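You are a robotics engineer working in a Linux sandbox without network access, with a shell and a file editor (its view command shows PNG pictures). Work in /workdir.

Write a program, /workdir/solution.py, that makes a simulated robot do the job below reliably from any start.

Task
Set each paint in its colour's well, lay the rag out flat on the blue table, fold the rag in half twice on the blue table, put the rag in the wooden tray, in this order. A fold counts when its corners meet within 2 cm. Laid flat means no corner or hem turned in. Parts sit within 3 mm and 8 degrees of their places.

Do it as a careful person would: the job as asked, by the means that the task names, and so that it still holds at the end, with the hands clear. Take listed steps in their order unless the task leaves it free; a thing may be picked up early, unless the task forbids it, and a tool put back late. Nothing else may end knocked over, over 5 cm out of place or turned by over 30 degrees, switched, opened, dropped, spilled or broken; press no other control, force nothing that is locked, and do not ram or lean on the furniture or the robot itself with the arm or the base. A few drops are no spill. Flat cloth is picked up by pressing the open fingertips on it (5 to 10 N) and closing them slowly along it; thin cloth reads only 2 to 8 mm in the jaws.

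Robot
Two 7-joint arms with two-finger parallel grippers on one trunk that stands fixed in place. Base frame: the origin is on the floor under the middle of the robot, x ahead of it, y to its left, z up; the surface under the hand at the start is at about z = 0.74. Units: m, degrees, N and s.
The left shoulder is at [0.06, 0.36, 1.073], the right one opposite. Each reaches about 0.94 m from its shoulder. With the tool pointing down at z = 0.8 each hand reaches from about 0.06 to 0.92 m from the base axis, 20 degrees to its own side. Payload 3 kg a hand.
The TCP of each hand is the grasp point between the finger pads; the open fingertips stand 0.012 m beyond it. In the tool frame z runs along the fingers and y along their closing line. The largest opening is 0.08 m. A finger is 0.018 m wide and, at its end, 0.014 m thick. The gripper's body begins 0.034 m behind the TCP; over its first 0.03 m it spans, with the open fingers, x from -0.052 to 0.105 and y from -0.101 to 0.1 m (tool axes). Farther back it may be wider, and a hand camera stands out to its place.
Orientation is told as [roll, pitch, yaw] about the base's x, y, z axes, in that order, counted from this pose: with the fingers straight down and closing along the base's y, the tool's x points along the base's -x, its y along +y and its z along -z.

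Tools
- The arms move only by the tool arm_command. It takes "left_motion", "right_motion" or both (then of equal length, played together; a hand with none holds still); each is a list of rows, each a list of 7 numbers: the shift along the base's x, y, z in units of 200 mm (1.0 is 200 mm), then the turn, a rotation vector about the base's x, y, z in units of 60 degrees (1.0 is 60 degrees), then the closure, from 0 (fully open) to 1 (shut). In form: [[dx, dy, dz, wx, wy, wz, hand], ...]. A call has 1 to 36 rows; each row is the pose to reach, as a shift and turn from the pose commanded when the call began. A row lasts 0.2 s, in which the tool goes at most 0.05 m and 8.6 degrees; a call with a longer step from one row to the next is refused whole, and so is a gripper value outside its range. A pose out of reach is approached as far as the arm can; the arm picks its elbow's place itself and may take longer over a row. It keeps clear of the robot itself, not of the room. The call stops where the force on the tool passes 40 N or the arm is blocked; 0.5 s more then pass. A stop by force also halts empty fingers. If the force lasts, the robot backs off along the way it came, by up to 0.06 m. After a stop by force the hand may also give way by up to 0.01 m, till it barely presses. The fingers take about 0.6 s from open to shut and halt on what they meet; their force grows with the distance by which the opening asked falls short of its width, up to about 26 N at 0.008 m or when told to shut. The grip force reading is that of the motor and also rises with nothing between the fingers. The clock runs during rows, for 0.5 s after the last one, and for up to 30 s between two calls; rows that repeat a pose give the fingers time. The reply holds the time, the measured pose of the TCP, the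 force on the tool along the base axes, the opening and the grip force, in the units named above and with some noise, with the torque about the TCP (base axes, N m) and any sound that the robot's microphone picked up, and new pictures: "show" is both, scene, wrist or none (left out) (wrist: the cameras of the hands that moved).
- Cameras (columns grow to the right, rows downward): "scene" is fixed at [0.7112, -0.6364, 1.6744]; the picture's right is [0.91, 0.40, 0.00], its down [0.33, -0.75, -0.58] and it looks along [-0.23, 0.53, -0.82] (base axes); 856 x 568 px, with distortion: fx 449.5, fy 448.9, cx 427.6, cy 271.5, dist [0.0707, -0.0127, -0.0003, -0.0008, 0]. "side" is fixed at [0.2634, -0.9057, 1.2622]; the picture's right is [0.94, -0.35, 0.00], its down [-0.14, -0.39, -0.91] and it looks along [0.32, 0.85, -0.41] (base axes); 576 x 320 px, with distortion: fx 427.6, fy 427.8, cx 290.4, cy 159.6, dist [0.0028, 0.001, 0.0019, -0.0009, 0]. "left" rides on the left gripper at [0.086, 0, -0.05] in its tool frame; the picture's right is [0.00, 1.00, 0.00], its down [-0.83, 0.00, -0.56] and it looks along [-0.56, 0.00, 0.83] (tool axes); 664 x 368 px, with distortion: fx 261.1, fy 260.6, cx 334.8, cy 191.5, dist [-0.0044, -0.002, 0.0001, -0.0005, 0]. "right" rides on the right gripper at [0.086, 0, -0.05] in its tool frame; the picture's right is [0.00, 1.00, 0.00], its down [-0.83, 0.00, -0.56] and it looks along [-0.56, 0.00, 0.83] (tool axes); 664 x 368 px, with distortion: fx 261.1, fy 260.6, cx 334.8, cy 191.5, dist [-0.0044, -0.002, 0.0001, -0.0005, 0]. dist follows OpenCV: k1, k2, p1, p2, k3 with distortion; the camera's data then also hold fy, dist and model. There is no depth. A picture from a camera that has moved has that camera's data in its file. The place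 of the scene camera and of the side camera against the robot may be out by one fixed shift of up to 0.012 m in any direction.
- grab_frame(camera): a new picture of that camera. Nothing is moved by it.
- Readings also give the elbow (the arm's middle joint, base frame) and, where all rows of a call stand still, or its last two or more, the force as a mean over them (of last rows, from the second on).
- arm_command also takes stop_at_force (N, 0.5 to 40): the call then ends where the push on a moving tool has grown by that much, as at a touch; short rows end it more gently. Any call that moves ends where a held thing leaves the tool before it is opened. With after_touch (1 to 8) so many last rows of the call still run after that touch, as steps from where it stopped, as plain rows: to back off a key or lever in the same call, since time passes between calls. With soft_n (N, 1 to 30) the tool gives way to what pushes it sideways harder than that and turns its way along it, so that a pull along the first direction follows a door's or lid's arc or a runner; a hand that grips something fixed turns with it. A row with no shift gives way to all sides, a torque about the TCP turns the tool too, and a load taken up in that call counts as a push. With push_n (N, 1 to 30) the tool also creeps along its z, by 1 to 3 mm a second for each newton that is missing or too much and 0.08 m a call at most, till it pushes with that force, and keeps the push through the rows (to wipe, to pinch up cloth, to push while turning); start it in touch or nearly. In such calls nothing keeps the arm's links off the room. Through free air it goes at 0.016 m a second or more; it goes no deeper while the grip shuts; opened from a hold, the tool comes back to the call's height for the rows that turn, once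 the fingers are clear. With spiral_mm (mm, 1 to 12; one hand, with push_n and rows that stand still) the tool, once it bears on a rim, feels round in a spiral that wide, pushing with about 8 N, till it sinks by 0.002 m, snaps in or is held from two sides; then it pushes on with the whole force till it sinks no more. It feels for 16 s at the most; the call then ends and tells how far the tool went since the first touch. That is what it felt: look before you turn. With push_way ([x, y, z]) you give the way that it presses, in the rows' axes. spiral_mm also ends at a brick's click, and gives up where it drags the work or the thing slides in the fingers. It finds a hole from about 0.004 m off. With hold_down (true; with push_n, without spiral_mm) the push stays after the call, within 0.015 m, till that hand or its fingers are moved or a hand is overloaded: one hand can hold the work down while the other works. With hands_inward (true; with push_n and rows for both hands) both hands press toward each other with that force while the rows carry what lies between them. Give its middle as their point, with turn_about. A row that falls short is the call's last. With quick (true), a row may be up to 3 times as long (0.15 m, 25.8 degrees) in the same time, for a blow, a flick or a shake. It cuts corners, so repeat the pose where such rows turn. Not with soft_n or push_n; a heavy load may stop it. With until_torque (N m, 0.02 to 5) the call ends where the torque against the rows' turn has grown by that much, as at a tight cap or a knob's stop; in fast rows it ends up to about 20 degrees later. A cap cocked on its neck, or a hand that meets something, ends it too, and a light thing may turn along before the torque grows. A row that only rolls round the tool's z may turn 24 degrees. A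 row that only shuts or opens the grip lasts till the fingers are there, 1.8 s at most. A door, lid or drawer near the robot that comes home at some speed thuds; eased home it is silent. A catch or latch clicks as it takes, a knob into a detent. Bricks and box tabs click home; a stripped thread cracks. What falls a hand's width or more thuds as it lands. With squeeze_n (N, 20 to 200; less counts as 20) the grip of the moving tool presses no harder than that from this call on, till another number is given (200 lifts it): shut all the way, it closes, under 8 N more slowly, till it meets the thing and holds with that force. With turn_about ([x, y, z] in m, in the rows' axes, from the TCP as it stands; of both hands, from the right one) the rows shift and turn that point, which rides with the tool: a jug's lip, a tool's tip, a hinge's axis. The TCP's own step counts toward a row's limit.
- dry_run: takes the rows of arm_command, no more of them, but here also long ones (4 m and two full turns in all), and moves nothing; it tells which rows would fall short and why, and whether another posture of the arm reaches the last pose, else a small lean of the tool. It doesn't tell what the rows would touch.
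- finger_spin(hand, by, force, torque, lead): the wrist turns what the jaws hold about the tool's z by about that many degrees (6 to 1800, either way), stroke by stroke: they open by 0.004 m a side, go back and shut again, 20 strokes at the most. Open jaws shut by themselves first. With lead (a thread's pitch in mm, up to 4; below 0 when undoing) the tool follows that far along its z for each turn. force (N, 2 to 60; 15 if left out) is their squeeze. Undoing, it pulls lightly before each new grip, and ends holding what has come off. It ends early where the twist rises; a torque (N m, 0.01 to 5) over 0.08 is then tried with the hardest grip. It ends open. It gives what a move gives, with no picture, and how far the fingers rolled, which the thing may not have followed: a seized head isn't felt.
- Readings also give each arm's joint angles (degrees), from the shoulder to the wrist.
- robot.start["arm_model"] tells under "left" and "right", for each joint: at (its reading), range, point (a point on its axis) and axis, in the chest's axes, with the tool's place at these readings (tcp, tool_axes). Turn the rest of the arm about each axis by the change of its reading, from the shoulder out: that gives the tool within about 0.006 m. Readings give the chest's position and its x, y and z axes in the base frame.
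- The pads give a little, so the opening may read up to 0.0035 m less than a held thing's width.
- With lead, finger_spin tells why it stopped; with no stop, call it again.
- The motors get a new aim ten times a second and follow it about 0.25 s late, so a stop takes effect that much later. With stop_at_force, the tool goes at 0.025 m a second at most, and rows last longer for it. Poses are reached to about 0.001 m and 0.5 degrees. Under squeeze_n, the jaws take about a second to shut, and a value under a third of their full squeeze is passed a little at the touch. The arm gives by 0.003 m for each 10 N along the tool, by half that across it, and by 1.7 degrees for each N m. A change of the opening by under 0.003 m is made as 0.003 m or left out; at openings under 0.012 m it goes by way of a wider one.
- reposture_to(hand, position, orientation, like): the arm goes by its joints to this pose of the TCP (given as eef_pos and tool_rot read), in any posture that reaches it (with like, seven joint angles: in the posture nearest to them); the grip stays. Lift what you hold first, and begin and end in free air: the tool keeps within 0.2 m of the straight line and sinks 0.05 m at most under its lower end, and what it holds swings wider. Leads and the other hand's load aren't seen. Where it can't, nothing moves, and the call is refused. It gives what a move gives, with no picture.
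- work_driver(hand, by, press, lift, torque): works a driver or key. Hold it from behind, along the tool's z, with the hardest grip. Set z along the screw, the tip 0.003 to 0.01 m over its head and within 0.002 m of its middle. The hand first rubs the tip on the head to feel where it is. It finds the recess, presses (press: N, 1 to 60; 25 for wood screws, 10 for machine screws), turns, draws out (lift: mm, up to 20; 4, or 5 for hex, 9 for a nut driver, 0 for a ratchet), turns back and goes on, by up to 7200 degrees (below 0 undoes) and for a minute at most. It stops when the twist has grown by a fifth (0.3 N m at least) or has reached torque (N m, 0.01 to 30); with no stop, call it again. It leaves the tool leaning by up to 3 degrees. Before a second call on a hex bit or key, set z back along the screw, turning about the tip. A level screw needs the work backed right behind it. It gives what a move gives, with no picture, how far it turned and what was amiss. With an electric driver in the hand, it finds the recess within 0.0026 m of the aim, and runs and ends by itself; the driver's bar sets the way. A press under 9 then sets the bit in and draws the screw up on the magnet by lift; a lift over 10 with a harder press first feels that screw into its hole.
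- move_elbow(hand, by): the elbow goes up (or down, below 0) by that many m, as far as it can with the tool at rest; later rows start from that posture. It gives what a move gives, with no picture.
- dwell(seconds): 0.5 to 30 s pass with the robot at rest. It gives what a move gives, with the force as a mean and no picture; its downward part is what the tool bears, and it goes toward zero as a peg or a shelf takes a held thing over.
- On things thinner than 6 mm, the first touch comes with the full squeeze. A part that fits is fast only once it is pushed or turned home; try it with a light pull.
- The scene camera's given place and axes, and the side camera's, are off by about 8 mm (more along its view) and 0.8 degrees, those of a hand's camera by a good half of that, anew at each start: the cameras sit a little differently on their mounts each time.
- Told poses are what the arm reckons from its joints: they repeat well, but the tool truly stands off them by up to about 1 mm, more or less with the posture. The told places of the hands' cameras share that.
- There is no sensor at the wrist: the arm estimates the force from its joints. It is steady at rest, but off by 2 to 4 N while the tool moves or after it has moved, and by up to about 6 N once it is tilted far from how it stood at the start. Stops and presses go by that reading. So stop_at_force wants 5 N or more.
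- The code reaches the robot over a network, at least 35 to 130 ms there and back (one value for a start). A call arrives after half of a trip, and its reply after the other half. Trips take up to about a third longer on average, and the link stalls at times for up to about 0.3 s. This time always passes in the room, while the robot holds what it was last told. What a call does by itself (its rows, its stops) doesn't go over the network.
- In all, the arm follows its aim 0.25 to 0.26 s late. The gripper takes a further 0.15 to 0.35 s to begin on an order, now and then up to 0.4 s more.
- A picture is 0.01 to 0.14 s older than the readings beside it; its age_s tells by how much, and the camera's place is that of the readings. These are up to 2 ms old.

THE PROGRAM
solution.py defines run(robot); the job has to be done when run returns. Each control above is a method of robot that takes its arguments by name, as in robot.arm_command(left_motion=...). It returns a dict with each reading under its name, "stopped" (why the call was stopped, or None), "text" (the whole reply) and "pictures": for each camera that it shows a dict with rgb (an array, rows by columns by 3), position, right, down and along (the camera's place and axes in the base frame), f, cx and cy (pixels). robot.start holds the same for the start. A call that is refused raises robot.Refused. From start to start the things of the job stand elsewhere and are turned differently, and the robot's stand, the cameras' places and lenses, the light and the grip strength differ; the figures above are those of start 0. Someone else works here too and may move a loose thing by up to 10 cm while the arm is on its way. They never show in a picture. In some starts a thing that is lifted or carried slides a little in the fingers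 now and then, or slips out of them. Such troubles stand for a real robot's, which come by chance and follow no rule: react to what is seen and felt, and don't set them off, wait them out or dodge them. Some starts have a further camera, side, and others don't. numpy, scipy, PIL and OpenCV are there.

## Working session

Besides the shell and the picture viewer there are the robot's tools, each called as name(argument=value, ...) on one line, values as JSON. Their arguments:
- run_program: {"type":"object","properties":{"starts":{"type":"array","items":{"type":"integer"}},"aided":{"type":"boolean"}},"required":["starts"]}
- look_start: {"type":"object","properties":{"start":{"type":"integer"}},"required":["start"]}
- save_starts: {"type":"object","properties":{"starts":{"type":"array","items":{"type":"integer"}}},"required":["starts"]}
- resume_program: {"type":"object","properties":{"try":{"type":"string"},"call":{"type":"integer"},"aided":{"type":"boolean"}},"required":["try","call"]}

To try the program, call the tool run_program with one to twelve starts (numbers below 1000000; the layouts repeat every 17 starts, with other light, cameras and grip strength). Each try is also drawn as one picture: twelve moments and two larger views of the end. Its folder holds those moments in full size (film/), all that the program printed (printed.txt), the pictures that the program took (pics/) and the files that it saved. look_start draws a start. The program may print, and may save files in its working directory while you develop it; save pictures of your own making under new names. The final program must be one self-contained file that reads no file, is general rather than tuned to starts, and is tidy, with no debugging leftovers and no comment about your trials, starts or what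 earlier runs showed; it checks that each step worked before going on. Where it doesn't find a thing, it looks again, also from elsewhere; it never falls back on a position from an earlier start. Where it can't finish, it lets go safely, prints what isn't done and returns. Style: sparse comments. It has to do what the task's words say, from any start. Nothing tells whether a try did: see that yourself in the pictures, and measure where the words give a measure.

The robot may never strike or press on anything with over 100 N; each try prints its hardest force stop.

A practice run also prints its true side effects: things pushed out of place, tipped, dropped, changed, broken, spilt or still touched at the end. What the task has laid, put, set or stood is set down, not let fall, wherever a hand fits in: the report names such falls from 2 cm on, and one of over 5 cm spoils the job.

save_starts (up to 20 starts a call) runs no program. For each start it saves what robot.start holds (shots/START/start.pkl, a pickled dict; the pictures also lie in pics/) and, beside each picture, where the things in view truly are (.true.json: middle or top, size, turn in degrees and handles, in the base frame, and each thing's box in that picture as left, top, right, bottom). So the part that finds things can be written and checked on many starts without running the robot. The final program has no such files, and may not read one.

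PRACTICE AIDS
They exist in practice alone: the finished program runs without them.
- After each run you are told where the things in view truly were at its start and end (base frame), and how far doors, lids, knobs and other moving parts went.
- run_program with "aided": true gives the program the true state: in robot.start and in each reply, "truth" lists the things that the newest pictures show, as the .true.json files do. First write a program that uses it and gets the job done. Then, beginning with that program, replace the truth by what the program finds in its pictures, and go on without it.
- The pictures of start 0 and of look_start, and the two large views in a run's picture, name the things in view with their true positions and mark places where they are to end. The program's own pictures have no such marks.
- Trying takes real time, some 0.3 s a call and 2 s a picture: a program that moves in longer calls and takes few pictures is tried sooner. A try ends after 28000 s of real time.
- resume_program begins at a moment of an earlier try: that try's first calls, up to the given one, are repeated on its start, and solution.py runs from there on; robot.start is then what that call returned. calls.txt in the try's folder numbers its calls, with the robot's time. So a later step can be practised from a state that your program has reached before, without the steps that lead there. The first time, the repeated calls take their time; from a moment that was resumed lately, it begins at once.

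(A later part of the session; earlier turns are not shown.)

```bash
cd /workdir && wc -l src/*.py && cat mk.sh && cat src/cloth.py
```

```text
  503 src/cloth.py
  231 src/core.py
   29 src/main.py
  225 src/paints.py
   67 src/patch.py
   60 src/see.py
  126 src/table.py
 1241 total
#!/bin/bash
# mk.sh devfile | mk.sh final
cd /workdir; S="src/core.py src/see.py src/patch.py src/paints.py src/table.py src/cloth.py"
if [ $1 = final ]; then cat $S src/main.py | grep -v '^ *log(' > solution.py; else cat $S src/main.py dev/spy.py dev/hook.py dev/$1.py > solution.py; fi
python -m pyflakes solution.py 2>/dev/null; python -c "import ast;ast.parse(open('/workdir/solution.py').read())"


RIM_GRIP = (0.116, 0.766)
TRAY_SPOTS = np.array([[0.58, -0.1], [0.58, -0.4], [0.75, -0.2], [0.45, -0.2], [0.58, 0.1]])
RAG_SPOTS = np.array([[0.58, 0.1], [0.72, 0.15], [0.45, 0.1], [0.58, -0.15], [0.58, 0.35]])
LEANING_REACH = 0.845
HEM_OVERHANG = 0.023
GRIP_Z = 0.756
CRAMPED_EDGE = 0.28
CORNER_OVERHANG = 0.031
LEFT_INSETS = (0.035, 0.06, 0.045)
SCOOP_POSTURE = [30, 15, 15, 130, -140, 25, 70]
SCOOP_SWINGS = (42, 38, 34, 30, 27, 24, 22, 20, 19, 18, 17, 15)


def closing(side, angle=0.0, pitch=0.0, swing=0.0):
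    """Axes that close along a bearing, with the camera on its 'left' or 'right' side."""
    return tipped(facing(angle - 90 * SIDE[side], pitch), angle, swing)


def by_tip(tip, axes, opening=None):
    return tip - FINGERTIP * axes[:, 2], axes, opening


def upright_reach(hand, spot):
    return stretch(hand, at(spot, 0.75), closing(hand)) < FULL_STRETCH - 0.004


def nearer_hand(spot):
    return 'left' if spot[1] > 0 else 'right'


def beyond_reach(spot):
    """How far a spot lies past what either hand can touch when it leans."""
    return max(np.linalg.norm(spot - SHOULDER[nearer_hand(spot)][:2]) - LEANING_REACH, 0)


class Tray:
    """The wooden tray, slid by its rim with the right hand; angle is the bearing of that rim."""

    def __init__(self, rig):
        self.rig = rig
        self.middle = TRAY_SPOTS[0]
        self.angle = -90.0
        self.home = None
        self.find()

    def find(self):
        self.rig.stand_aside('left')
        for spot in [self.middle, *TRAY_SPOTS]:
            for _ in range(2):
                view = self.rig.look('right', spot, 0.4, 0)
                found = Plan(view, RIM_Z).tray()
                if not found:
                    break
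                self.middle = found[0]
                self.angle += wrap(found[1] - self.angle, 90)
                if np.linalg.norm(self.middle - spot) < 0.08:
                    return view
                spot = self.middle
        raise Trouble("the wooden tray wasn't found")

    def hand_pose(self, middle, angle, rise=0.0):
        return at(middle + RIM_GRIP[0] * way(angle), RIM_GRIP[1] + rise), facing(angle + 90), None

    def slide(self, goal, angle):
        rig = self.rig
        for _ in range(5):
            self.find()
            self.home = self.home or (self.middle, self.angle)
            if np.linalg.norm(self.middle - goal) < 0.02 and abs(self.angle - angle) < 8:
                return
            rig.travel('right', *self.hand_pose(self.middle, self.angle, 0.034)[:2], 0.04)
            if rig.move(right=self.hand_pose(self.middle, self.angle), stop_at_force=8):
                rig.grip(['right'], 0, rest=2, squeeze_n=60)
                if rig.gap('right') > 0.001:
                    rig.move(right=self.hand_pose(goal, angle, 0.001), step=0.025, rest=1)
                    self.middle, self.angle = goal, angle
            rig.grip(['right'], 0.035, rest=1)
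            rig.shift(['right'], [0, 0, 0.08])
        raise Trouble("the wooden tray couldn't be slid")


class Folder:
    """Lays the rag flat, folds it twice and puts it in the tray.

    Hems are slid over the table's near edge, where the fingers can take all layers by their faces.
    """

    def __init__(self, rig):
        self.rig = rig
        self.palette = self.tray = self.rag = self.edge = self.end = self.lane = None
        self.shaken = False

    def make_room(self):
        """Finds the table's near edge and a lane to work in, and slides the tray to the table's right end."""
        rig = self.rig
        self.tray = Tray(rig)
        self.end = end = self.table_limit('right', 1, [(self.tray.middle[0], y) for y in (-0.42, -0.65, -0.2)], 0.4)
        rig.stand_aside('right')
        self.lane = max(min(np.clip(0, end + 0.48, end + 0.58), self.palette.border()[:, 1].min() - 0.2), end + 0.46)
        self.edge = self.table_limit('left', 0, [(x, self.lane) for x in (0.42, 0.28, 0.6)], 0.4)
        self.edge = self.table_limit('left', 0, [(self.edge + d, self.lane) for d in (0, 0.04)], 0.2)
        log('N table', I(self.edge), 'lane', I(self.lane), 'end', I(end))
        x = self.edge + 0.42 if self.edge < CRAMPED_EDGE else max(self.edge + 0.21, 0.5)
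        self.tray.slide(np.array([x, end + 0.14]), -90.0)

    def table_limit(self, hand, axis, spots, height):
        for spot in spots:
            limit = Plan(self.rig.look(hand, np.array(spot), height, 0), TABLE_Z).table_limit(axis)
            if limit is not None and abs(limit - spot[axis]) < 0.7 * height:
                return limit
        raise Trouble("the table's edge wasn't found")

    def look(self, spot=None, height=0.46, hand='left'):
        """The outline of the part of the rag that lies on the table."""
        self.rig.stand_aside(OTHER[hand])
        for spot in [self.rag.middle if spot is None else spot, *RAG_SPOTS]:
            for _ in range(3):
                plan = Plan(self.rig.look(hand, spot, height, 0), RAG_Z)
                mask = plan.rag([self.palette.border()])
                if not mask.any():
                    break
                self.rag = plan.outline(mask)
                if self.rag:
                    return self.rag
                spot, height = plan.grid[mask].mean(0) + [0.02, 0], min(height + 0.06, 0.56)
        raise Trouble("the rag wasn't found")

    def touch(self, hand, point, axes):
        """Lowers the fingertips until they feel the table."""
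        for _ in range(3):
            self.rig.move(**{hand: (point - [0, 0, 0.008], axes, None)}, stop_at_force=6)
            if self.rig.place(hand)[2] < point[2] + 0.009 + 0.02 * np.linalg.norm(axes[:2, 2]):
                return
        raise Trouble('the fingertips met something above the table')

    def stand(self, left, right, opening, push, angle=0.0):
        """Sets the fingertips of both hands on the cloth."""
        rig, poses = self.rig, {}
        for hand, spot in zip(HANDS, (left, right)):
            out = 0.006 * unit(spot - SHOULDER[hand][:2])
            poses[hand] = by_tip(at(spot, 0.741), within_reach(hand, at(spot + out, 0.745), closing(hand, angle)))[:2]
            if rig.place(hand)[2] < 0.84:
                rig.move(**{hand: (at(rig.place(hand), 0.86), None, None)})
        rig.move(**{h: (at(p[:2] + 0.03 * SIDE[h] * way(angle + 90), 0.86), a, opening) for h, (p, a) in poses.items()})
        for hand in HANDS:
            rig.raise_elbow(hand)
        rig.move(**{h: [(at(p, z), a, opening) for z in (0.81, 0.775)] for h, (p, a) in poses.items()}, rest=1)
        for hand in HANDS:
            self.touch(hand, *poses[hand])
        rig.shift(HANDS, [1e-5, 0, 0], rest=1, push_n=push)

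    def drag(self, starts, ends):
        """Slides two spots of the cloth along the table under shut fingertips."""
        rig = self.rig
        self.stand(*starts, 0.0, 4)
        goals = {h: (rig.place(h) + at(b - a, 0), None, None) for h, a, b in zip(HANDS, starts, ends)}
        rig.move(**goals, step=0.015, count=4, rest=2, push_n=4)
        rig.shift(HANDS, [0, 0, 0.06], step=0.02)

    def push(self, start, end, axes, opening, turn=0.0, hand='right', spread=0.0):
        """Slides, turns or spreads the cloth under the fingertips of one hand."""
        rig = self.rig
        rig.stand_aside(OTHER[hand])
        point = by_tip(at(start, 0.741), axes)[0]
        rig.travel(hand, at(point, 0.785), axes, opening)
        self.touch(hand, point, axes)
        turned = Rotation.from_euler('z', turn, degrees=True).as_matrix() @ axes
        goal = rig.place(hand) + at(end - start, -0.0005)
        rig.move(**{hand: (goal, turned, opening + spread)}, step=0.012, count=3, rest=1, push_n=4, push_way=[0, 0, -1])
        rig.shift([hand], [0, 0, 0.06], step=0.02)

    def pull(self, start, end):
        """Draws one spot of the cloth along with the nearer hand."""
        def farther(hand):
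            return max((p - SHOULDER[hand][:2] for p in (start, end)), key=np.linalg.norm)
        hand = min(HANDS, key=lambda h: np.linalg.norm(farther(h)))
        out = farther(hand)
        spot = SHOULDER[hand][:2] + out + 0.012 * unit(out)
        self.push(start, end, within_reach(hand, at(spot, 0.745), facing(bearing(out) - 60 * SIDE[hand])), 0.0, 0, hand)

    def draw_on_table(self):
        rag = self.look(self.rag.middle if self.rag else RAG_SPOTS[0])
        for _ in range(3):
            if rag.points[:, 0].min() > self.edge + 0.004:
                return
            self.pull(rag.middle, rag.middle + [0.08, 0])
            rag = self.look()

    def draw_near(self):
        """Brings the far corners within reach of the upright hands."""
        for _ in range(6):
            for hand, toward, inset in (('right', -110, (-0.03, 0.02)), ('left', 180, (-0.07, -0.025))):
                corner = self.rag.corner(45 * SIDE[hand])
                grip = corner - [0.018, 0.012 * SIDE[hand]]
                far = next((d for d in np.arange(0, 0.25, 0.005) if upright_reach(hand, grip + d * way(toward))), 0.25)
                if far:
                    spot = min(np.linspace(corner + inset, self.rag.middle, 10), key=beyond_reach)
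                    self.pull(spot, spot + (far + 0.015) * way(toward))
                    self.look()
                    break
            else:
                return
        raise Trouble("the rag couldn't be brought within reach")

    def let_go(self):
        """Opens the hands and lifts them clear."""
        self.rig.grip(HANDS, 0.044, count=2, rest=1)
        self.rig.shift(HANDS, [0, 0, 0.07], step=0.02)

    def carry_hem(self, stations, **options):
        """Moves both hands through (middle, bearing, width, height)."""
        return self.rig.move(**{h: [(at(middle + SIDE[h] * width / 2 * way(angle + 90), z), closing(h, angle), None)
                                    for middle, angle, width, z in stations] for h in HANDS}, **options)

    def shake_out(self):
        """Hangs the rag up by its far corners and lays it down from the near hem on."""
        rig = self.rig
        left, right = self.rag.corner(45), self.rag.corner(-45)
        angle = bearing(left - right) - 90
        left, right = left + [-0.018, -0.012] @ frame(angle), right + [-0.018, 0.012] @ frame(angle)
        self.stand(left, right, 0.044, 7, angle)
        rig.shift(HANDS, [1e-5, 0, 0], 0.013, count=6, push_n=7)
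        rig.grip(HANDS, 0, rest=2, push_n=7, squeeze_n=26)
        if rig.holds(HANDS):
            hem = np.array([max(np.clip(self.edge + 0.08, 0.4, 0.535), self.edge + 0.035), self.lane])
            width = RAG_SIZE - 0.026
            start = np.r_[(left + right) / 2, angle, np.linalg.norm(left - right)]
            stations = []
            for share, back, z in ((0, 0.005, 0.79), (0.1, 0.05, 0.92), (0.4, 0.06, 1.052), (1, 0, 1.072)):
                now = start + share * (np.r_[hem - [0.03, 0], 0, width] - start)
                stations.append((now[:2] - back * way(now[2]), now[2], now[3], z))
            self.carry_hem(stations, step=0.03, rest=3)
            self.carry_hem([(hem + [x, 0], 0, width, z) for x, z in (
                (-0.02, 1.052), (0.06, 0.952), (0.2, 0.83), (0.26, 0.78), (0.295, 0.759))], step=0.025, rest=1)
            self.rag.middle, self.shaken = hem + [RAG_SIZE / 2, 0], True
        self.let_go()

    def drag_hem(self, x, inset):
        """Draws the near hem straight and square to a line."""
        near = self.rag.corners()[:2]
        half = min(np.linalg.norm(near[0] - near[1]) + 0.008, RAG_SIZE - 0.001) / 2
        insets = np.array([[inset, -0.018], [inset, 0.018]])
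        y = self.rag.corners()[:, 1].mean()
        self.drag(near + insets, [[x, y + half], [x, y - half]] + insets)
        self.rag.middle = np.array([x + RAG_SIZE / 2, y])

    def smooth(self, corners, diagonal):
        """Draws two opposite corners apart."""
        ends = self.rag.corners()[corners]
        apart = np.outer([1, -1], unit(ends[0] - ends[1]))
        gain = np.clip(diagonal - np.linalg.norm(ends[0] - ends[1]), 0.004, 0.04)
        self.drag(ends - 0.02 * apart, ends + (gain / 2 - 0.02) * apart)

    def iron(self):
        """Sweeps out a tuck in a hem with one fingertip while the other, a little lower, pins the cloth."""
        for _ in range(2):
            depth, spot, angle = self.rag.dent()
            log('N dent', I(depth))
            if depth < 0.0035:
                return
            out = self.rag.heading(angle) + 90 * np.sign((spot - self.rag.middle) @ way(angle + 90))
            start, hand = spot - 0.025 * way(out), nearer_hand(spot)
            axes = within_reach(hand, at(spot + 0.01 * unit(spot), 0.745), tipped(closing(hand, wrap(out, 180)), out, 2))
            self.push(start, start + 0.031 * way(out), axes, 0.0, 0, hand, 0.056)
            self.look()

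    def lies_flat(self, slack):
        """Whether the outline is a full square, with no corner or hem missing."""
        corners = self.rag.corners()
        sides = np.roll(corners, -1, 0) - corners
        lengths = np.linalg.norm(sides, axis=1)
        inside = [(self.rag.points - c) @ way(bearing(side) + 90) for c, side in zip(corners, sides)]
        return (np.abs(lengths - RAG_SIZE).max() < slack and np.min(inside, 0).max() < slack
                and self.rag.area > RAG_SIZE * (RAG_SIZE - slack))

    def lay_flat(self):
        self.draw_on_table()
        for attempt in range(6):
            if not self.shaken or attempt == 2 or not self.lies_flat(0.04):
                self.draw_near()
                self.shake_out()
                self.draw_on_table()
            if self.lies_flat(0.04):
                self.drag_hem(max(self.rag.corners()[:2, 0].mean() - 0.05, self.edge + 0.018), 0.03)
                for corners, diagonal in (([3, 1], 0.456), ([0, 2], 0.448)):
                    self.look()
                    self.smooth(corners, diagonal)
                self.look()
                self.iron()
                if self.lies_flat(0.014):
                    return
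        raise Trouble("the rag doesn't lie flat")

    def in_reach(self, poses):
        motion = {h + '_motion': self.rig.motion(h, [p[h] for p in poses]) for h in poses[0]}
        return 'short' not in self.rig.robot.dry_run(**motion)['text']

    def follow(self, poses, **options):
        return self.rig.move(**{h: [p[h] for p in poses] for h in poses[0]}, **options)

    def scoop(self, spots, overhang, thickness, pitch=0.0, angle=0.0):
        """Takes the overhanging cloth by its faces, at spots on the table's edge; angle points into the table."""
        rig = self.rig

        def pose(x, z, opening, swing, apart=0.0):
            """Places the lower fingertips; x counts from the table's edge and z from its top."""
            x, z = (x, z) + opening / 2 * way(swing)
            return {h: by_tip(at(spot + [x, SIDE[h] * apart] @ frame(angle), TABLE_Z + z),
                              closing('left' if angle else h, angle, pitch, swing), opening) for h, spot in spots.items()}
        inside = 0.05 if angle else 0.57 - self.edge
        ready = pose(inside, 0.14, 0.066, 45, 0.05)
        self.follow([pose(inside, 0.16, 0.066, 0, 0.05)])
        for hand, (point, axes, _) in ready.items():
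            rig.reposture(hand, point, axes, ORDINARY_POSTURE if angle else SCOOP_POSTURE)
        # The nearer the edge is to the robot's body, the less the fingers can swing and the shallower they reach.
        for low in SCOOP_SWINGS:
            depth, high = min(0.032, 0.078 * np.sin(np.radians(low)) - thickness), min(45, low + 12)
            under = min(-0.009, (depth + 0.002) * np.tan(np.radians(low)) - overhang + 0.001)
            path = [pose(-overhang - 0.012, 0.04, 0.078, low), pose(-overhang - 0.012, -depth, 0.078, low),
                    pose(under, -depth, 0.078, low), pose(under + 0.001, -0.005, 0.055, 0.7 * low + 0.3 * high),
                    pose(0.6 * under, 0.006, 0.035, 0.3 * low + 0.7 * high),
                    pose(0.001, 0.009 + 0.0004 * (45 - high), 0.02, high)]
            if self.in_reach([{h: (p - [0, 0, 0.003], a, o) for h, (p, a, o) in step.items()} for step in path]):
                break
        else:
            raise Trouble("the hands can't get under the table's edge")
        log('N low', low)
        if self.follow(path[:1]) and self.follow(path[1:3], step=0.018, rest=1) and self.follow(path[3:], count=2, rest=1):
            rig.grip(spots, 0, rest=1, squeeze_n=26)
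            if rig.holds(spots):
                return True
            self.follow(path[:2:-1], count=2)
        self.follow([path[1], path[0], ready], step=0.02)
        rig.clear_away()
        return False

    def far_corner(self, hand, view, near):
        """Where a close view shows the far corner on a hand's side."""
        plan = Plan(view, RAG_Z)
        points = plan.grid[opened(plan.pale, 5) & (np.abs(plan.grid - near).max(-1) < 0.03)]
        return extreme(points, 45 * SIDE[hand]) if len(points) > 200 else near

    def align_cameras(self):
        """Makes the right camera agree with the left one on the far right corner."""
        rig, corner = self.rig, self.rag.corner(-45)
        rig.stand_aside('left')
        view = rig.look('right', corner - [0.06, 0], 0.14, 90, 10)
        off = corner - self.far_corner('right', view, corner)
        log('N align', I(off))
        if np.linalg.norm(off) < 0.015:
            rig.camera_error['right'][:3] += view.axes.T @ at(off, 0)

    def turn_over(self, overhangs, allowance, pitch, swing):
        """Lays the held hem on the far one; each hand with an overhang watches the far corner on its side."""
        rig = self.rig
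        near = {h: self.rag.corner(135 * SIDE[h]) for h in overhangs}
        far = {h: self.rag.corner(45 * SIDE[h]) for h in overhangs}
        tips = {h: rig.place(h) + FINGERTIP * rig.axes(h)[:, 2] for h in HANDS}
        grips = {h: tip[1] for h, tip in tips.items()}
        # A grip that ended higher has less of the hem in the jaws.
        along, across = allowance[0] + 2 * (tips['right'][2] - GRIP_Z), allowance[1]
        # A far hem that is out of reach is towed nearer by the held one.
        tow = np.clip(far['right'][0] - max(0.69, self.edge + 0.205), 0, 0.12)
        far = {h: corner - [0.8 * tow, 0] for h, corner in far.items()}

        def carry(xs, y, stations, step=0.02):
            poses = [{h: by_tip([xs.get(h, xs['right']) + x, grips[h] + y, TABLE_Z + z], closing(h, 0, pitch, lean))
                      for h in HANDS} for x, z, lean in stations]
            return self.follow(poses, step=step, rest=1) and rig.holds(HANDS)

        def target():
            return {h: far[h][0] - overhangs[h] + along for h in far}, across + np.mean([far[h][1] - near[h][1] for h in far])
        if (carry({'right': self.edge}, 0, ((0.012 - 0.4 * tow, 0.052, 40), (0.06 - tow, 0.105, 22)))
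                and carry(*target(), ((-0.176, 0.115, 10), (-0.116, 0.12, 0), (-0.061, 0.088, -18), (-0.034, 0.06, -swing)))):
            far = {h: self.far_corner(h, rig.view(h), corner) for h, corner in far.items()}
            log('N far', [I(c - [self.edge, 0]) for c in far.values()], I(list(overhangs.values())))
            self.rag.middle = far['right'] + [-0.08, (grips['left'] - grips['right']) / 2 + 0.02]
            if carry(*target(), ((-0.01, 0.036, -swing),), 0.012):
                rig.grip(HANDS, 0.04, count=2, rest=1)
                rig.shift(HANDS, [0.018, 0, 0.005], step=0.01)
                rig.shift(HANDS, [0, 0, 0.07], step=0.02)
                return True
        rig.clear_away()
        return False

    def measures(self, width, length):
        """Whether the outline has the size of the folded rag; the folds' bulges add to it."""
        excess = np.sort(self.rag.size(self.rag.heading(0))) - [width, length]
        return excess.min() > -0.02 and excess.max() < 0.028

    def first_fold(self, left_inset):
        lengths = np.subtract(*self.rag.corners()[[[3, 2], [0, 1]], 0])
        self.drag_hem(self.edge - HEM_OVERHANG, 0.05)
        corners = self.look().corners()
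        overhangs = self.edge - (corners[[3, 2], 0] - lengths)
        if np.abs(overhangs - HEM_OVERHANG).max() > 0.012:
            return False
        self.align_cameras()
        spots = {'left': (self.edge, corners[0, 1] - left_inset), 'right': (self.edge, corners[1, 1] + 0.013)}
        if not (self.scoop(spots, overhangs.mean(), 0.005) and self.turn_over(dict(zip(HANDS, overhangs)), (0.0005, 0.0005), 0, 30)):
            return False
        self.look()
        return self.measures(RAG_SIZE / 2, RAG_SIZE)

    def second_fold(self):
        """Turns the strip end on, with its hems to the right, and folds it like the whole rag."""
        angle, middle = self.rag.heading(90), np.array([max(self.edge + 0.19, 0.5), self.lane])
        for _ in range(3):
            self.push(self.rag.middle, middle, facing(angle - 90), OPEN, -angle)
            angle = self.look(middle).heading(0)
            if not self.measures(RAG_SIZE / 2, RAG_SIZE):
                break
            corners = self.rag.corners(angle)
            length, end = np.linalg.norm(corners[2] - corners[1]), corners[:2].mean(0)
            self.push(end + 0.06 * way(angle), np.array([self.edge - HEM_OVERHANG + 0.06, end[1]]), facing(angle), OPEN, -angle)
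            corners = self.look([self.edge + 0.14, end[1]]).corners()
            overhang, y = self.edge - (corners[2, 0] - length), corners[1, 1]
            spots = {'left': (self.edge, y + 0.135), 'right': (self.edge, y + 0.015)}
            if abs(overhang - HEM_OVERHANG) < 0.012 and self.scoop(spots, overhang, 0.006, -12):
                if not self.turn_over({'right': overhang}, (0.002, -0.005), -12, 24):
                    break
                self.look(height=0.32)
                return self.measures(RAG_SIZE / 2, RAG_SIZE / 2)
            angle = self.look().heading(0)
        return False

    def pick_brink(self):
        """A spot on the table's edge where the fingers can reach deep, and the bearing from it into the table."""
        if self.edge >= CRAMPED_EDGE:
            return np.array([self.edge, self.lane - 0.05]), 0.0
        self.rig.stand_aside('left')
        x = self.edge + 0.14
        return np.array([x, self.table_limit('right', 1, [(x, self.end + d) for d in (0, 0.04)], 0.2)]), 90.0

    def take_square(self, brink, inward):
        """Turns the loose corners to a spot on the table's edge and takes them there."""
        angle, middle = self.rag.heading(90) + 45, brink + 0.15 * way(inward)
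        hand = 'right' if inward else 'left'
        for _ in range(3):
            self.push(self.rag.middle, middle, facing(angle), 0.07, inward - angle)
            angle = self.look(middle, 0.32, hand).heading(inward + 45) - 45
            if not self.measures(RAG_SIZE / 2, RAG_SIZE / 2):
                break
            spot = self.rag.corner(angle + 180) + 0.072 * way(angle)
            self.push(spot, brink + (0.072 - CORNER_OVERHANG) * way(inward), facing(angle), 0.06, inward - angle)
            self.tray.find()
            inside, along = frame(inward) @ (self.look(brink + 0.08 * way(inward), 0.32, hand).points - brink).T
            along = along[inside < 0.004]
            self.rig.stand_aside('left')
            if len(along) and self.scoop({'right': brink + (along.min() + along.max()) / 2 * way(inward + 90)},
                                         CORNER_OVERHANG - 0.004, 0.009, 0, inward):
                return True
            angle = self.look(hand=hand).heading(inward + 45) - 45
        return False

    def lay_in_tray(self, inward):
        """Hangs the folded rag from its corner and lays it along the tray's diagonal."""
        rig, angle, side = self.rig, 135 + self.tray.angle, 'left' if inward else 'right'
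        grip = rig.place('right')[:2]

        def carry(poses, step, rest=1):
            return rig.move(right=poses, step=step, rest=rest) and rig.holds(['right'])

        def over_tray(*stations):
            return [(at(self.tray.middle + x * way(angle), z), closing(side, angle, 0, lean), None) for x, z, lean in stations]
        lift = [(at(grip + x * way(inward), z), closing(side, inward, 0, lean), None)
                for x, z, lean in ((0.005, 0.815, 45), (0.04, 0.915, 22), (0.12, 1.025, 0))]
        if carry(lift, 0.02) and carry(over_tray((0.11, 1.005, 0)), 0.025, 2):
            rig.raise_elbow('right')
            carry(over_tray((0.11, 0.957, 5), (0.04, 0.921, 20), (-0.03, 0.855, 27), (-0.08, 0.792, 27)), 0.015)
            rig.grip(['right'], 0.04, count=2, rest=1)
            rig.shift(['right'], at(-0.018 * way(angle), 0.006), step=0.01)
            rig.shift(['right'], [0, 0, 0.08], step=0.02)
            return True
        rig.clear_away()
        return False

    def in_tray(self):
        plan = Plan(self.tray.find(), 0.748)
        self.rag = plan.outline(plan.rag())
        return bool(self.rag and self.measures(RAG_SIZE / 2, RAG_SIZE / 2)
                    and np.abs((self.rag.points - self.tray.middle) @ frame(self.tray.angle).T).max() < TRAY_SIZE / 2)

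    def fold_and_stow(self, palette, done):
        """Begins again from the flat rag when a fold fails; done lists the steps that hold."""
        self.palette = palette
        self.make_room()
        for left_inset in LEFT_INSETS:
            del done[1:]
            self.lay_flat()
            done.append(STEPS[1])
            if self.first_fold(left_inset) and self.second_fold():
                done.append(STEPS[2])
                brink, inward = self.pick_brink()
                if self.take_square(brink, inward) and self.lay_in_tray(inward):
                    break
        else:
            raise Trouble("the rag didn't come through the folds and the carrying")
        if not self.in_tray():
            raise Trouble("the rag doesn't lie folded inside the tray")
        done.append(STEPS[3])
```

```bash
cd /workdir && cat src/core.py src/main.py
```

```text
"""Sets the paints in their wells, lays the rag flat, folds it twice and puts it in the wooden tray."""
import itertools

import cv2
import numpy as np
from scipy.optimize import least_squares
from scipy.spatial.transform import Rotation

cv2.setNumThreads(1)

HANDS = ('left', 'right')
SIDE = {'left': 1, 'right': -1}
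OTHER = {'left': 'right', 'right': 'left'}
SHOULDER = {'left': np.array([0.06, 0.36, 1.073]), 'right': np.array([0.06, -0.36, 1.073])}
CAMERA_MOUNT = np.array([0.086, 0.0, -0.05])
CAMERA_PITCH = 34.0
SIGHT = np.array([-0.47, 0.0, 0.88])
TABLE_Z = 0.74
OPEN = 0.08
FINGERTIP = 0.012
FINGER_HULL = [(x, y, z) for x in (-0.012, 0.012) for y, z in ((-0.002, 0.014), (0.018, 0.014), (0.034, -0.05), (-0.002, -0.05))]
FULL_STRETCH = 0.703
ASIDE = np.array([0.45, 0.42])
ORDINARY_POSTURE = [-5, -15, 0, 145, 0, 50, -60]


class Trouble(Exception):
    """A step can't be done."""


def way(angle):
    return np.array([np.cos(np.radians(angle)), np.sin(np.radians(angle))])


def frame(angle):
    return np.array([way(angle), way(angle + 90)])


def bearing(v):
    return float(np.degrees(np.arctan2(v[1], v[0])))


def unit(v):
    return v / max(np.linalg.norm(v), 1e-9)


def wrap(angle, period=360.0):
    return (angle + period / 2) % period - period / 2


def at(xy, z):
    return np.array([xy[0], xy[1], z])


def facing(yaw, pitch=0.0, roll=0.0):
    """Tool axes. The fingers close across the yaw; the camera is on the side opposite to it."""
    return Rotation.from_euler('xyz', [roll, pitch, yaw], degrees=True).as_matrix() @ np.diag([-1.0, 1.0, -1.0])


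def tipped(axes, toward, angle):
    """The axes with the fingers swung toward a bearing."""
    return Rotation.from_rotvec(at(way(toward - 90), 0) * angle, degrees=True).as_matrix() @ axes


def stretch(hand, point, axes):
    """Distance from the shoulder to the wrist."""
    z = axes[:, 2]
    d = point - 0.207 * z - SHOULDER[hand]
    return np.linalg.norm(d - 0.088 * unit(d - (d @ z) * z))


def within_reach(hand, point, axes):
    """The axes, swung outward no more than the reach demands."""
    out = bearing(point - SHOULDER[hand])
    leaning = axes
    for angle in np.arange(0.5, 45, 0.5):
        if stretch(hand, point, leaning) < FULL_STRETCH:
            break
        leaning = tipped(axes, out, angle)
    return leaning


def free_yaw(hand, point):
    """The yaw at the middle of the wrist's range."""
    return bearing(point[:2] - SHOULDER[hand][:2]) + (45 if hand == 'right' else -45)


def yaw_margin(hand, point, yaw):
    """Degrees left to the wrist's stop."""
    return 164 - abs(wrap(yaw - free_yaw(hand, point)))


def angle_between(a, b):
    return np.degrees(np.arccos(np.clip((np.trace(a @ b.T) - 1) / 2, -1, 1)))


def between(hand, start, goal, count):
    """Poses on the way to a goal, turning the way round that the wrist can go."""
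    def numbers(point, axes, opening):
        roll, pitch, yaw = Rotation.from_matrix(axes @ facing(0)).as_euler('xyz', degrees=True)
        middle = free_yaw(hand, point)
        return np.r_[point, middle + wrap(yaw - middle), pitch, roll, opening]
    a, b = numbers(*start), numbers(*goal)
    steps = [a + (b - a) * (i + 1) / count for i in range(count)]
    return [(s[:3], within_reach(hand, s[:3], facing(*s[3:6])), s[6]) for s in steps]


class Rig:
    """The two arms, moved through way points (position, axes, opening); None keeps a value."""

    def __init__(self, robot):
        self.robot = robot
        self.reply = robot.start
        self.opening = {h: OPEN for h in HANDS}
        self.camera_error = {h: np.zeros(6) for h in HANDS}

    def place(self, hand):
        return np.array(self.reply[hand + '_eef_pos'], float)

    def axes(self, hand):
        roll, pitch, yaw = self.reply[hand + '_tool_rot']
        return facing(yaw, pitch, roll)

    def gap(self, hand):
        return self.reply[hand + '_finger_gap']

    def rows(self, paths, step, count):
        now = {h: (self.place(h), self.axes(h), self.opening[h]) for h in paths}
        rows = {h: [] for h in paths}
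        for points in zip(*paths.values()):
            goal = {h: [old if new is None else new for new, old in zip(point, now[h])] for h, point in zip(paths, points)}
            n = max([count] + [int(np.ceil(np.linalg.norm(goal[h][0] - now[h][0]) / step)) for h in paths])
            for _ in range(8):
                part = {h: between(h, now[h], goal[h], n) for h in paths}
                turn = max(angle_between(a[1], b[1]) for h in paths for a, b in zip([now[h]] + part[h], part[h]))
                if turn < 8.3:
                    break
                n = max(n + 1, int(n * min(turn / 8.3, 2)))
            for h in paths:
                rows[h] += part[h]
                now[h] = part[h][-1]
        return rows

    def motion(self, hand, poses):
        here, axes = self.place(hand), self.axes(hand)
        return [np.r_[(p - here) / 0.2, Rotation.from_matrix(a @ axes.T).as_rotvec(degrees=True) / 60,
                      np.clip(1 - opening / OPEN, 0, 1)].tolist() for p, a, opening in poses]

    def move(self, step=0.045, count=1, rest=0, **options):
        """Returns whether all rows ran."""
        paths = {h: options.pop(h) for h in HANDS if h in options}
        rows = self.rows({h: p if isinstance(p, list) else [p] for h, p in paths.items()}, step, count)
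        rows = {h: r + r[-1:] * rest for h, r in rows.items()}
        total = len(next(iter(rows.values())))
        size = int(np.ceil(total / np.ceil(total / 36)))
        for first in range(0, total, size):
            motion = {h + '_motion': self.motion(h, r[first:first + size]) for h, r in rows.items()}
            self.opening.update({h: r[first:first + size][-1][2] for h, r in rows.items()})
            self.reply = self.robot.arm_command(**motion, **options)
            if self.reply['stopped'] or 'out of reach' in self.reply['text']:
                return False
        return True

    def shift(self, hands, by, opening=None, **options):
        return self.move(**{h: (self.place(h) + by, None, opening) for h in hands}, **options)

    def grip(self, hands, opening, **options):
        return self.move(**{h: (None, None, opening) for h in hands}, **options)

    def raise_elbow(self, hand):
        try:
            self.reply = self.robot.move_elbow(hand=hand, by=0.2)
        except self.robot.Refused:
            pass

    def reposture(self, hand, point, axes, like):
        turn = Rotation.from_matrix(axes @ facing(0)).as_euler('xyz', degrees=True)
        try:
            self.reply = self.robot.reposture_to(hand=hand, position=point.tolist(), orientation=turn.tolist(), like=like)
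        except self.robot.Refused:
            pass

    def view(self, hand):
        view = View(self.robot.grab_frame(camera=hand)['pictures'][hand], self.camera_error[hand])
        for side in (1, -1):
            finger = [(x, side * (self.gap(hand) / 2 + y), z) for x, y, z in FINGER_HULL]
            view.hide(self.place(hand) + finger @ self.axes(hand).T)
        return view

    def look(self, hand, spot, height, yaw, forward=0.0, opening=OPEN):
        """A picture of a spot on the table; the camera looks down and some degrees forward."""
        spot = np.asarray(spot)
        for lean in range(45):
            axes = tipped(facing(yaw, CAMERA_PITCH - forward), bearing(spot - SHOULDER[hand][:2]), lean)
            sight = axes @ SIGHT
            point = at(spot, TABLE_Z) + sight * height / sight[2] - axes @ CAMERA_MOUNT
            if stretch(hand, point, axes) < FULL_STRETCH:
                break
        self.travel(hand, point, axes, opening)
        return self.view(hand)

    def travel(self, hand, point, axes, opening=None, over=0.84):
        """To a pose, keeping above a height on the way; an arm that runs into a joint's end is unwound."""
        here = self.place(hand)
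        path = [(point, axes, opening)]
        if here[2] < over - 0.005:
            path.insert(0, (at(here, over), None, None))
        if point[2] < over - 0.005:
            path.insert(-1, (at(point, over), axes, opening))
        if not self.move(**{hand: path}, rest=1) and not self.reply['stopped']:
            self.reposture(hand, at(point, max(point[2], 0.9)), axes, ORDINARY_POSTURE)
            self.move(**{hand: (point, axes, opening)}, rest=1)

    def stand_aside(self, hand):
        point = at(ASIDE * [1, SIDE[hand]], 1.0)
        if np.linalg.norm(self.place(hand) - point) > 0.02:
            self.travel(hand, point, facing(-60 * SIDE[hand]))

    def holds(self, hands):
        return all(self.gap(hand) > self.opening[hand] + 0.001 for hand in hands)

    def clear_away(self):
        """Sets down what the hands hold, opens them and takes them up in the ordinary posture."""
        for hand in HANDS:
            if self.holds([hand]) and self.place(hand)[2] > 0.79:
                self.move(**{hand: (at(self.place(hand), 0.76), None, None)}, stop_at_force=6)
        for hand in HANDS:
            self.grip([hand], min(max(self.gap(hand) + 0.014, 0.04), OPEN), rest=2)
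            self.move(**{hand: (at(self.place(hand), max(self.place(hand)[2], 0.9)), None, None)}, step=0.025)
        for hand in HANDS:
            self.reposture(hand, at(ASIDE * [1, SIDE[hand]], 1.0), facing(-60 * SIDE[hand]), ORDINARY_POSTURE)


STEPS = ('set the paints in their wells', 'lay the rag flat', 'fold the rag twice', 'put the rag in the wooden tray')


def attempt(rig, work):
    try:
        work()
    except (Trouble, rig.robot.Refused) as trouble:
        print('Stopped:', trouble)
        log('TROUBLE', trouble)
        rig.clear_away()
        return False
    return True


def run(robot):
    rig, done = Rig(robot), []
    painter, folder = Painter(rig), Folder(rig)
    rig.stand_aside('right')
    if attempt(rig, painter.set_all):
        done.append(STEPS[0])
        attempt(rig, lambda: folder.fold_and_stow(painter.palette, done))
    if folder.tray and folder.tray.home and not attempt(rig, lambda: folder.tray.slide(*folder.tray.home)):
        print("Not done: the wooden tray isn't back in its place")
    for hand in HANDS:
        rig.stand_aside(hand)
    missing = [step for step in STEPS if step not in done]
    print('Not done: ' + ', '.join(missing) if missing else 'Done')
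```

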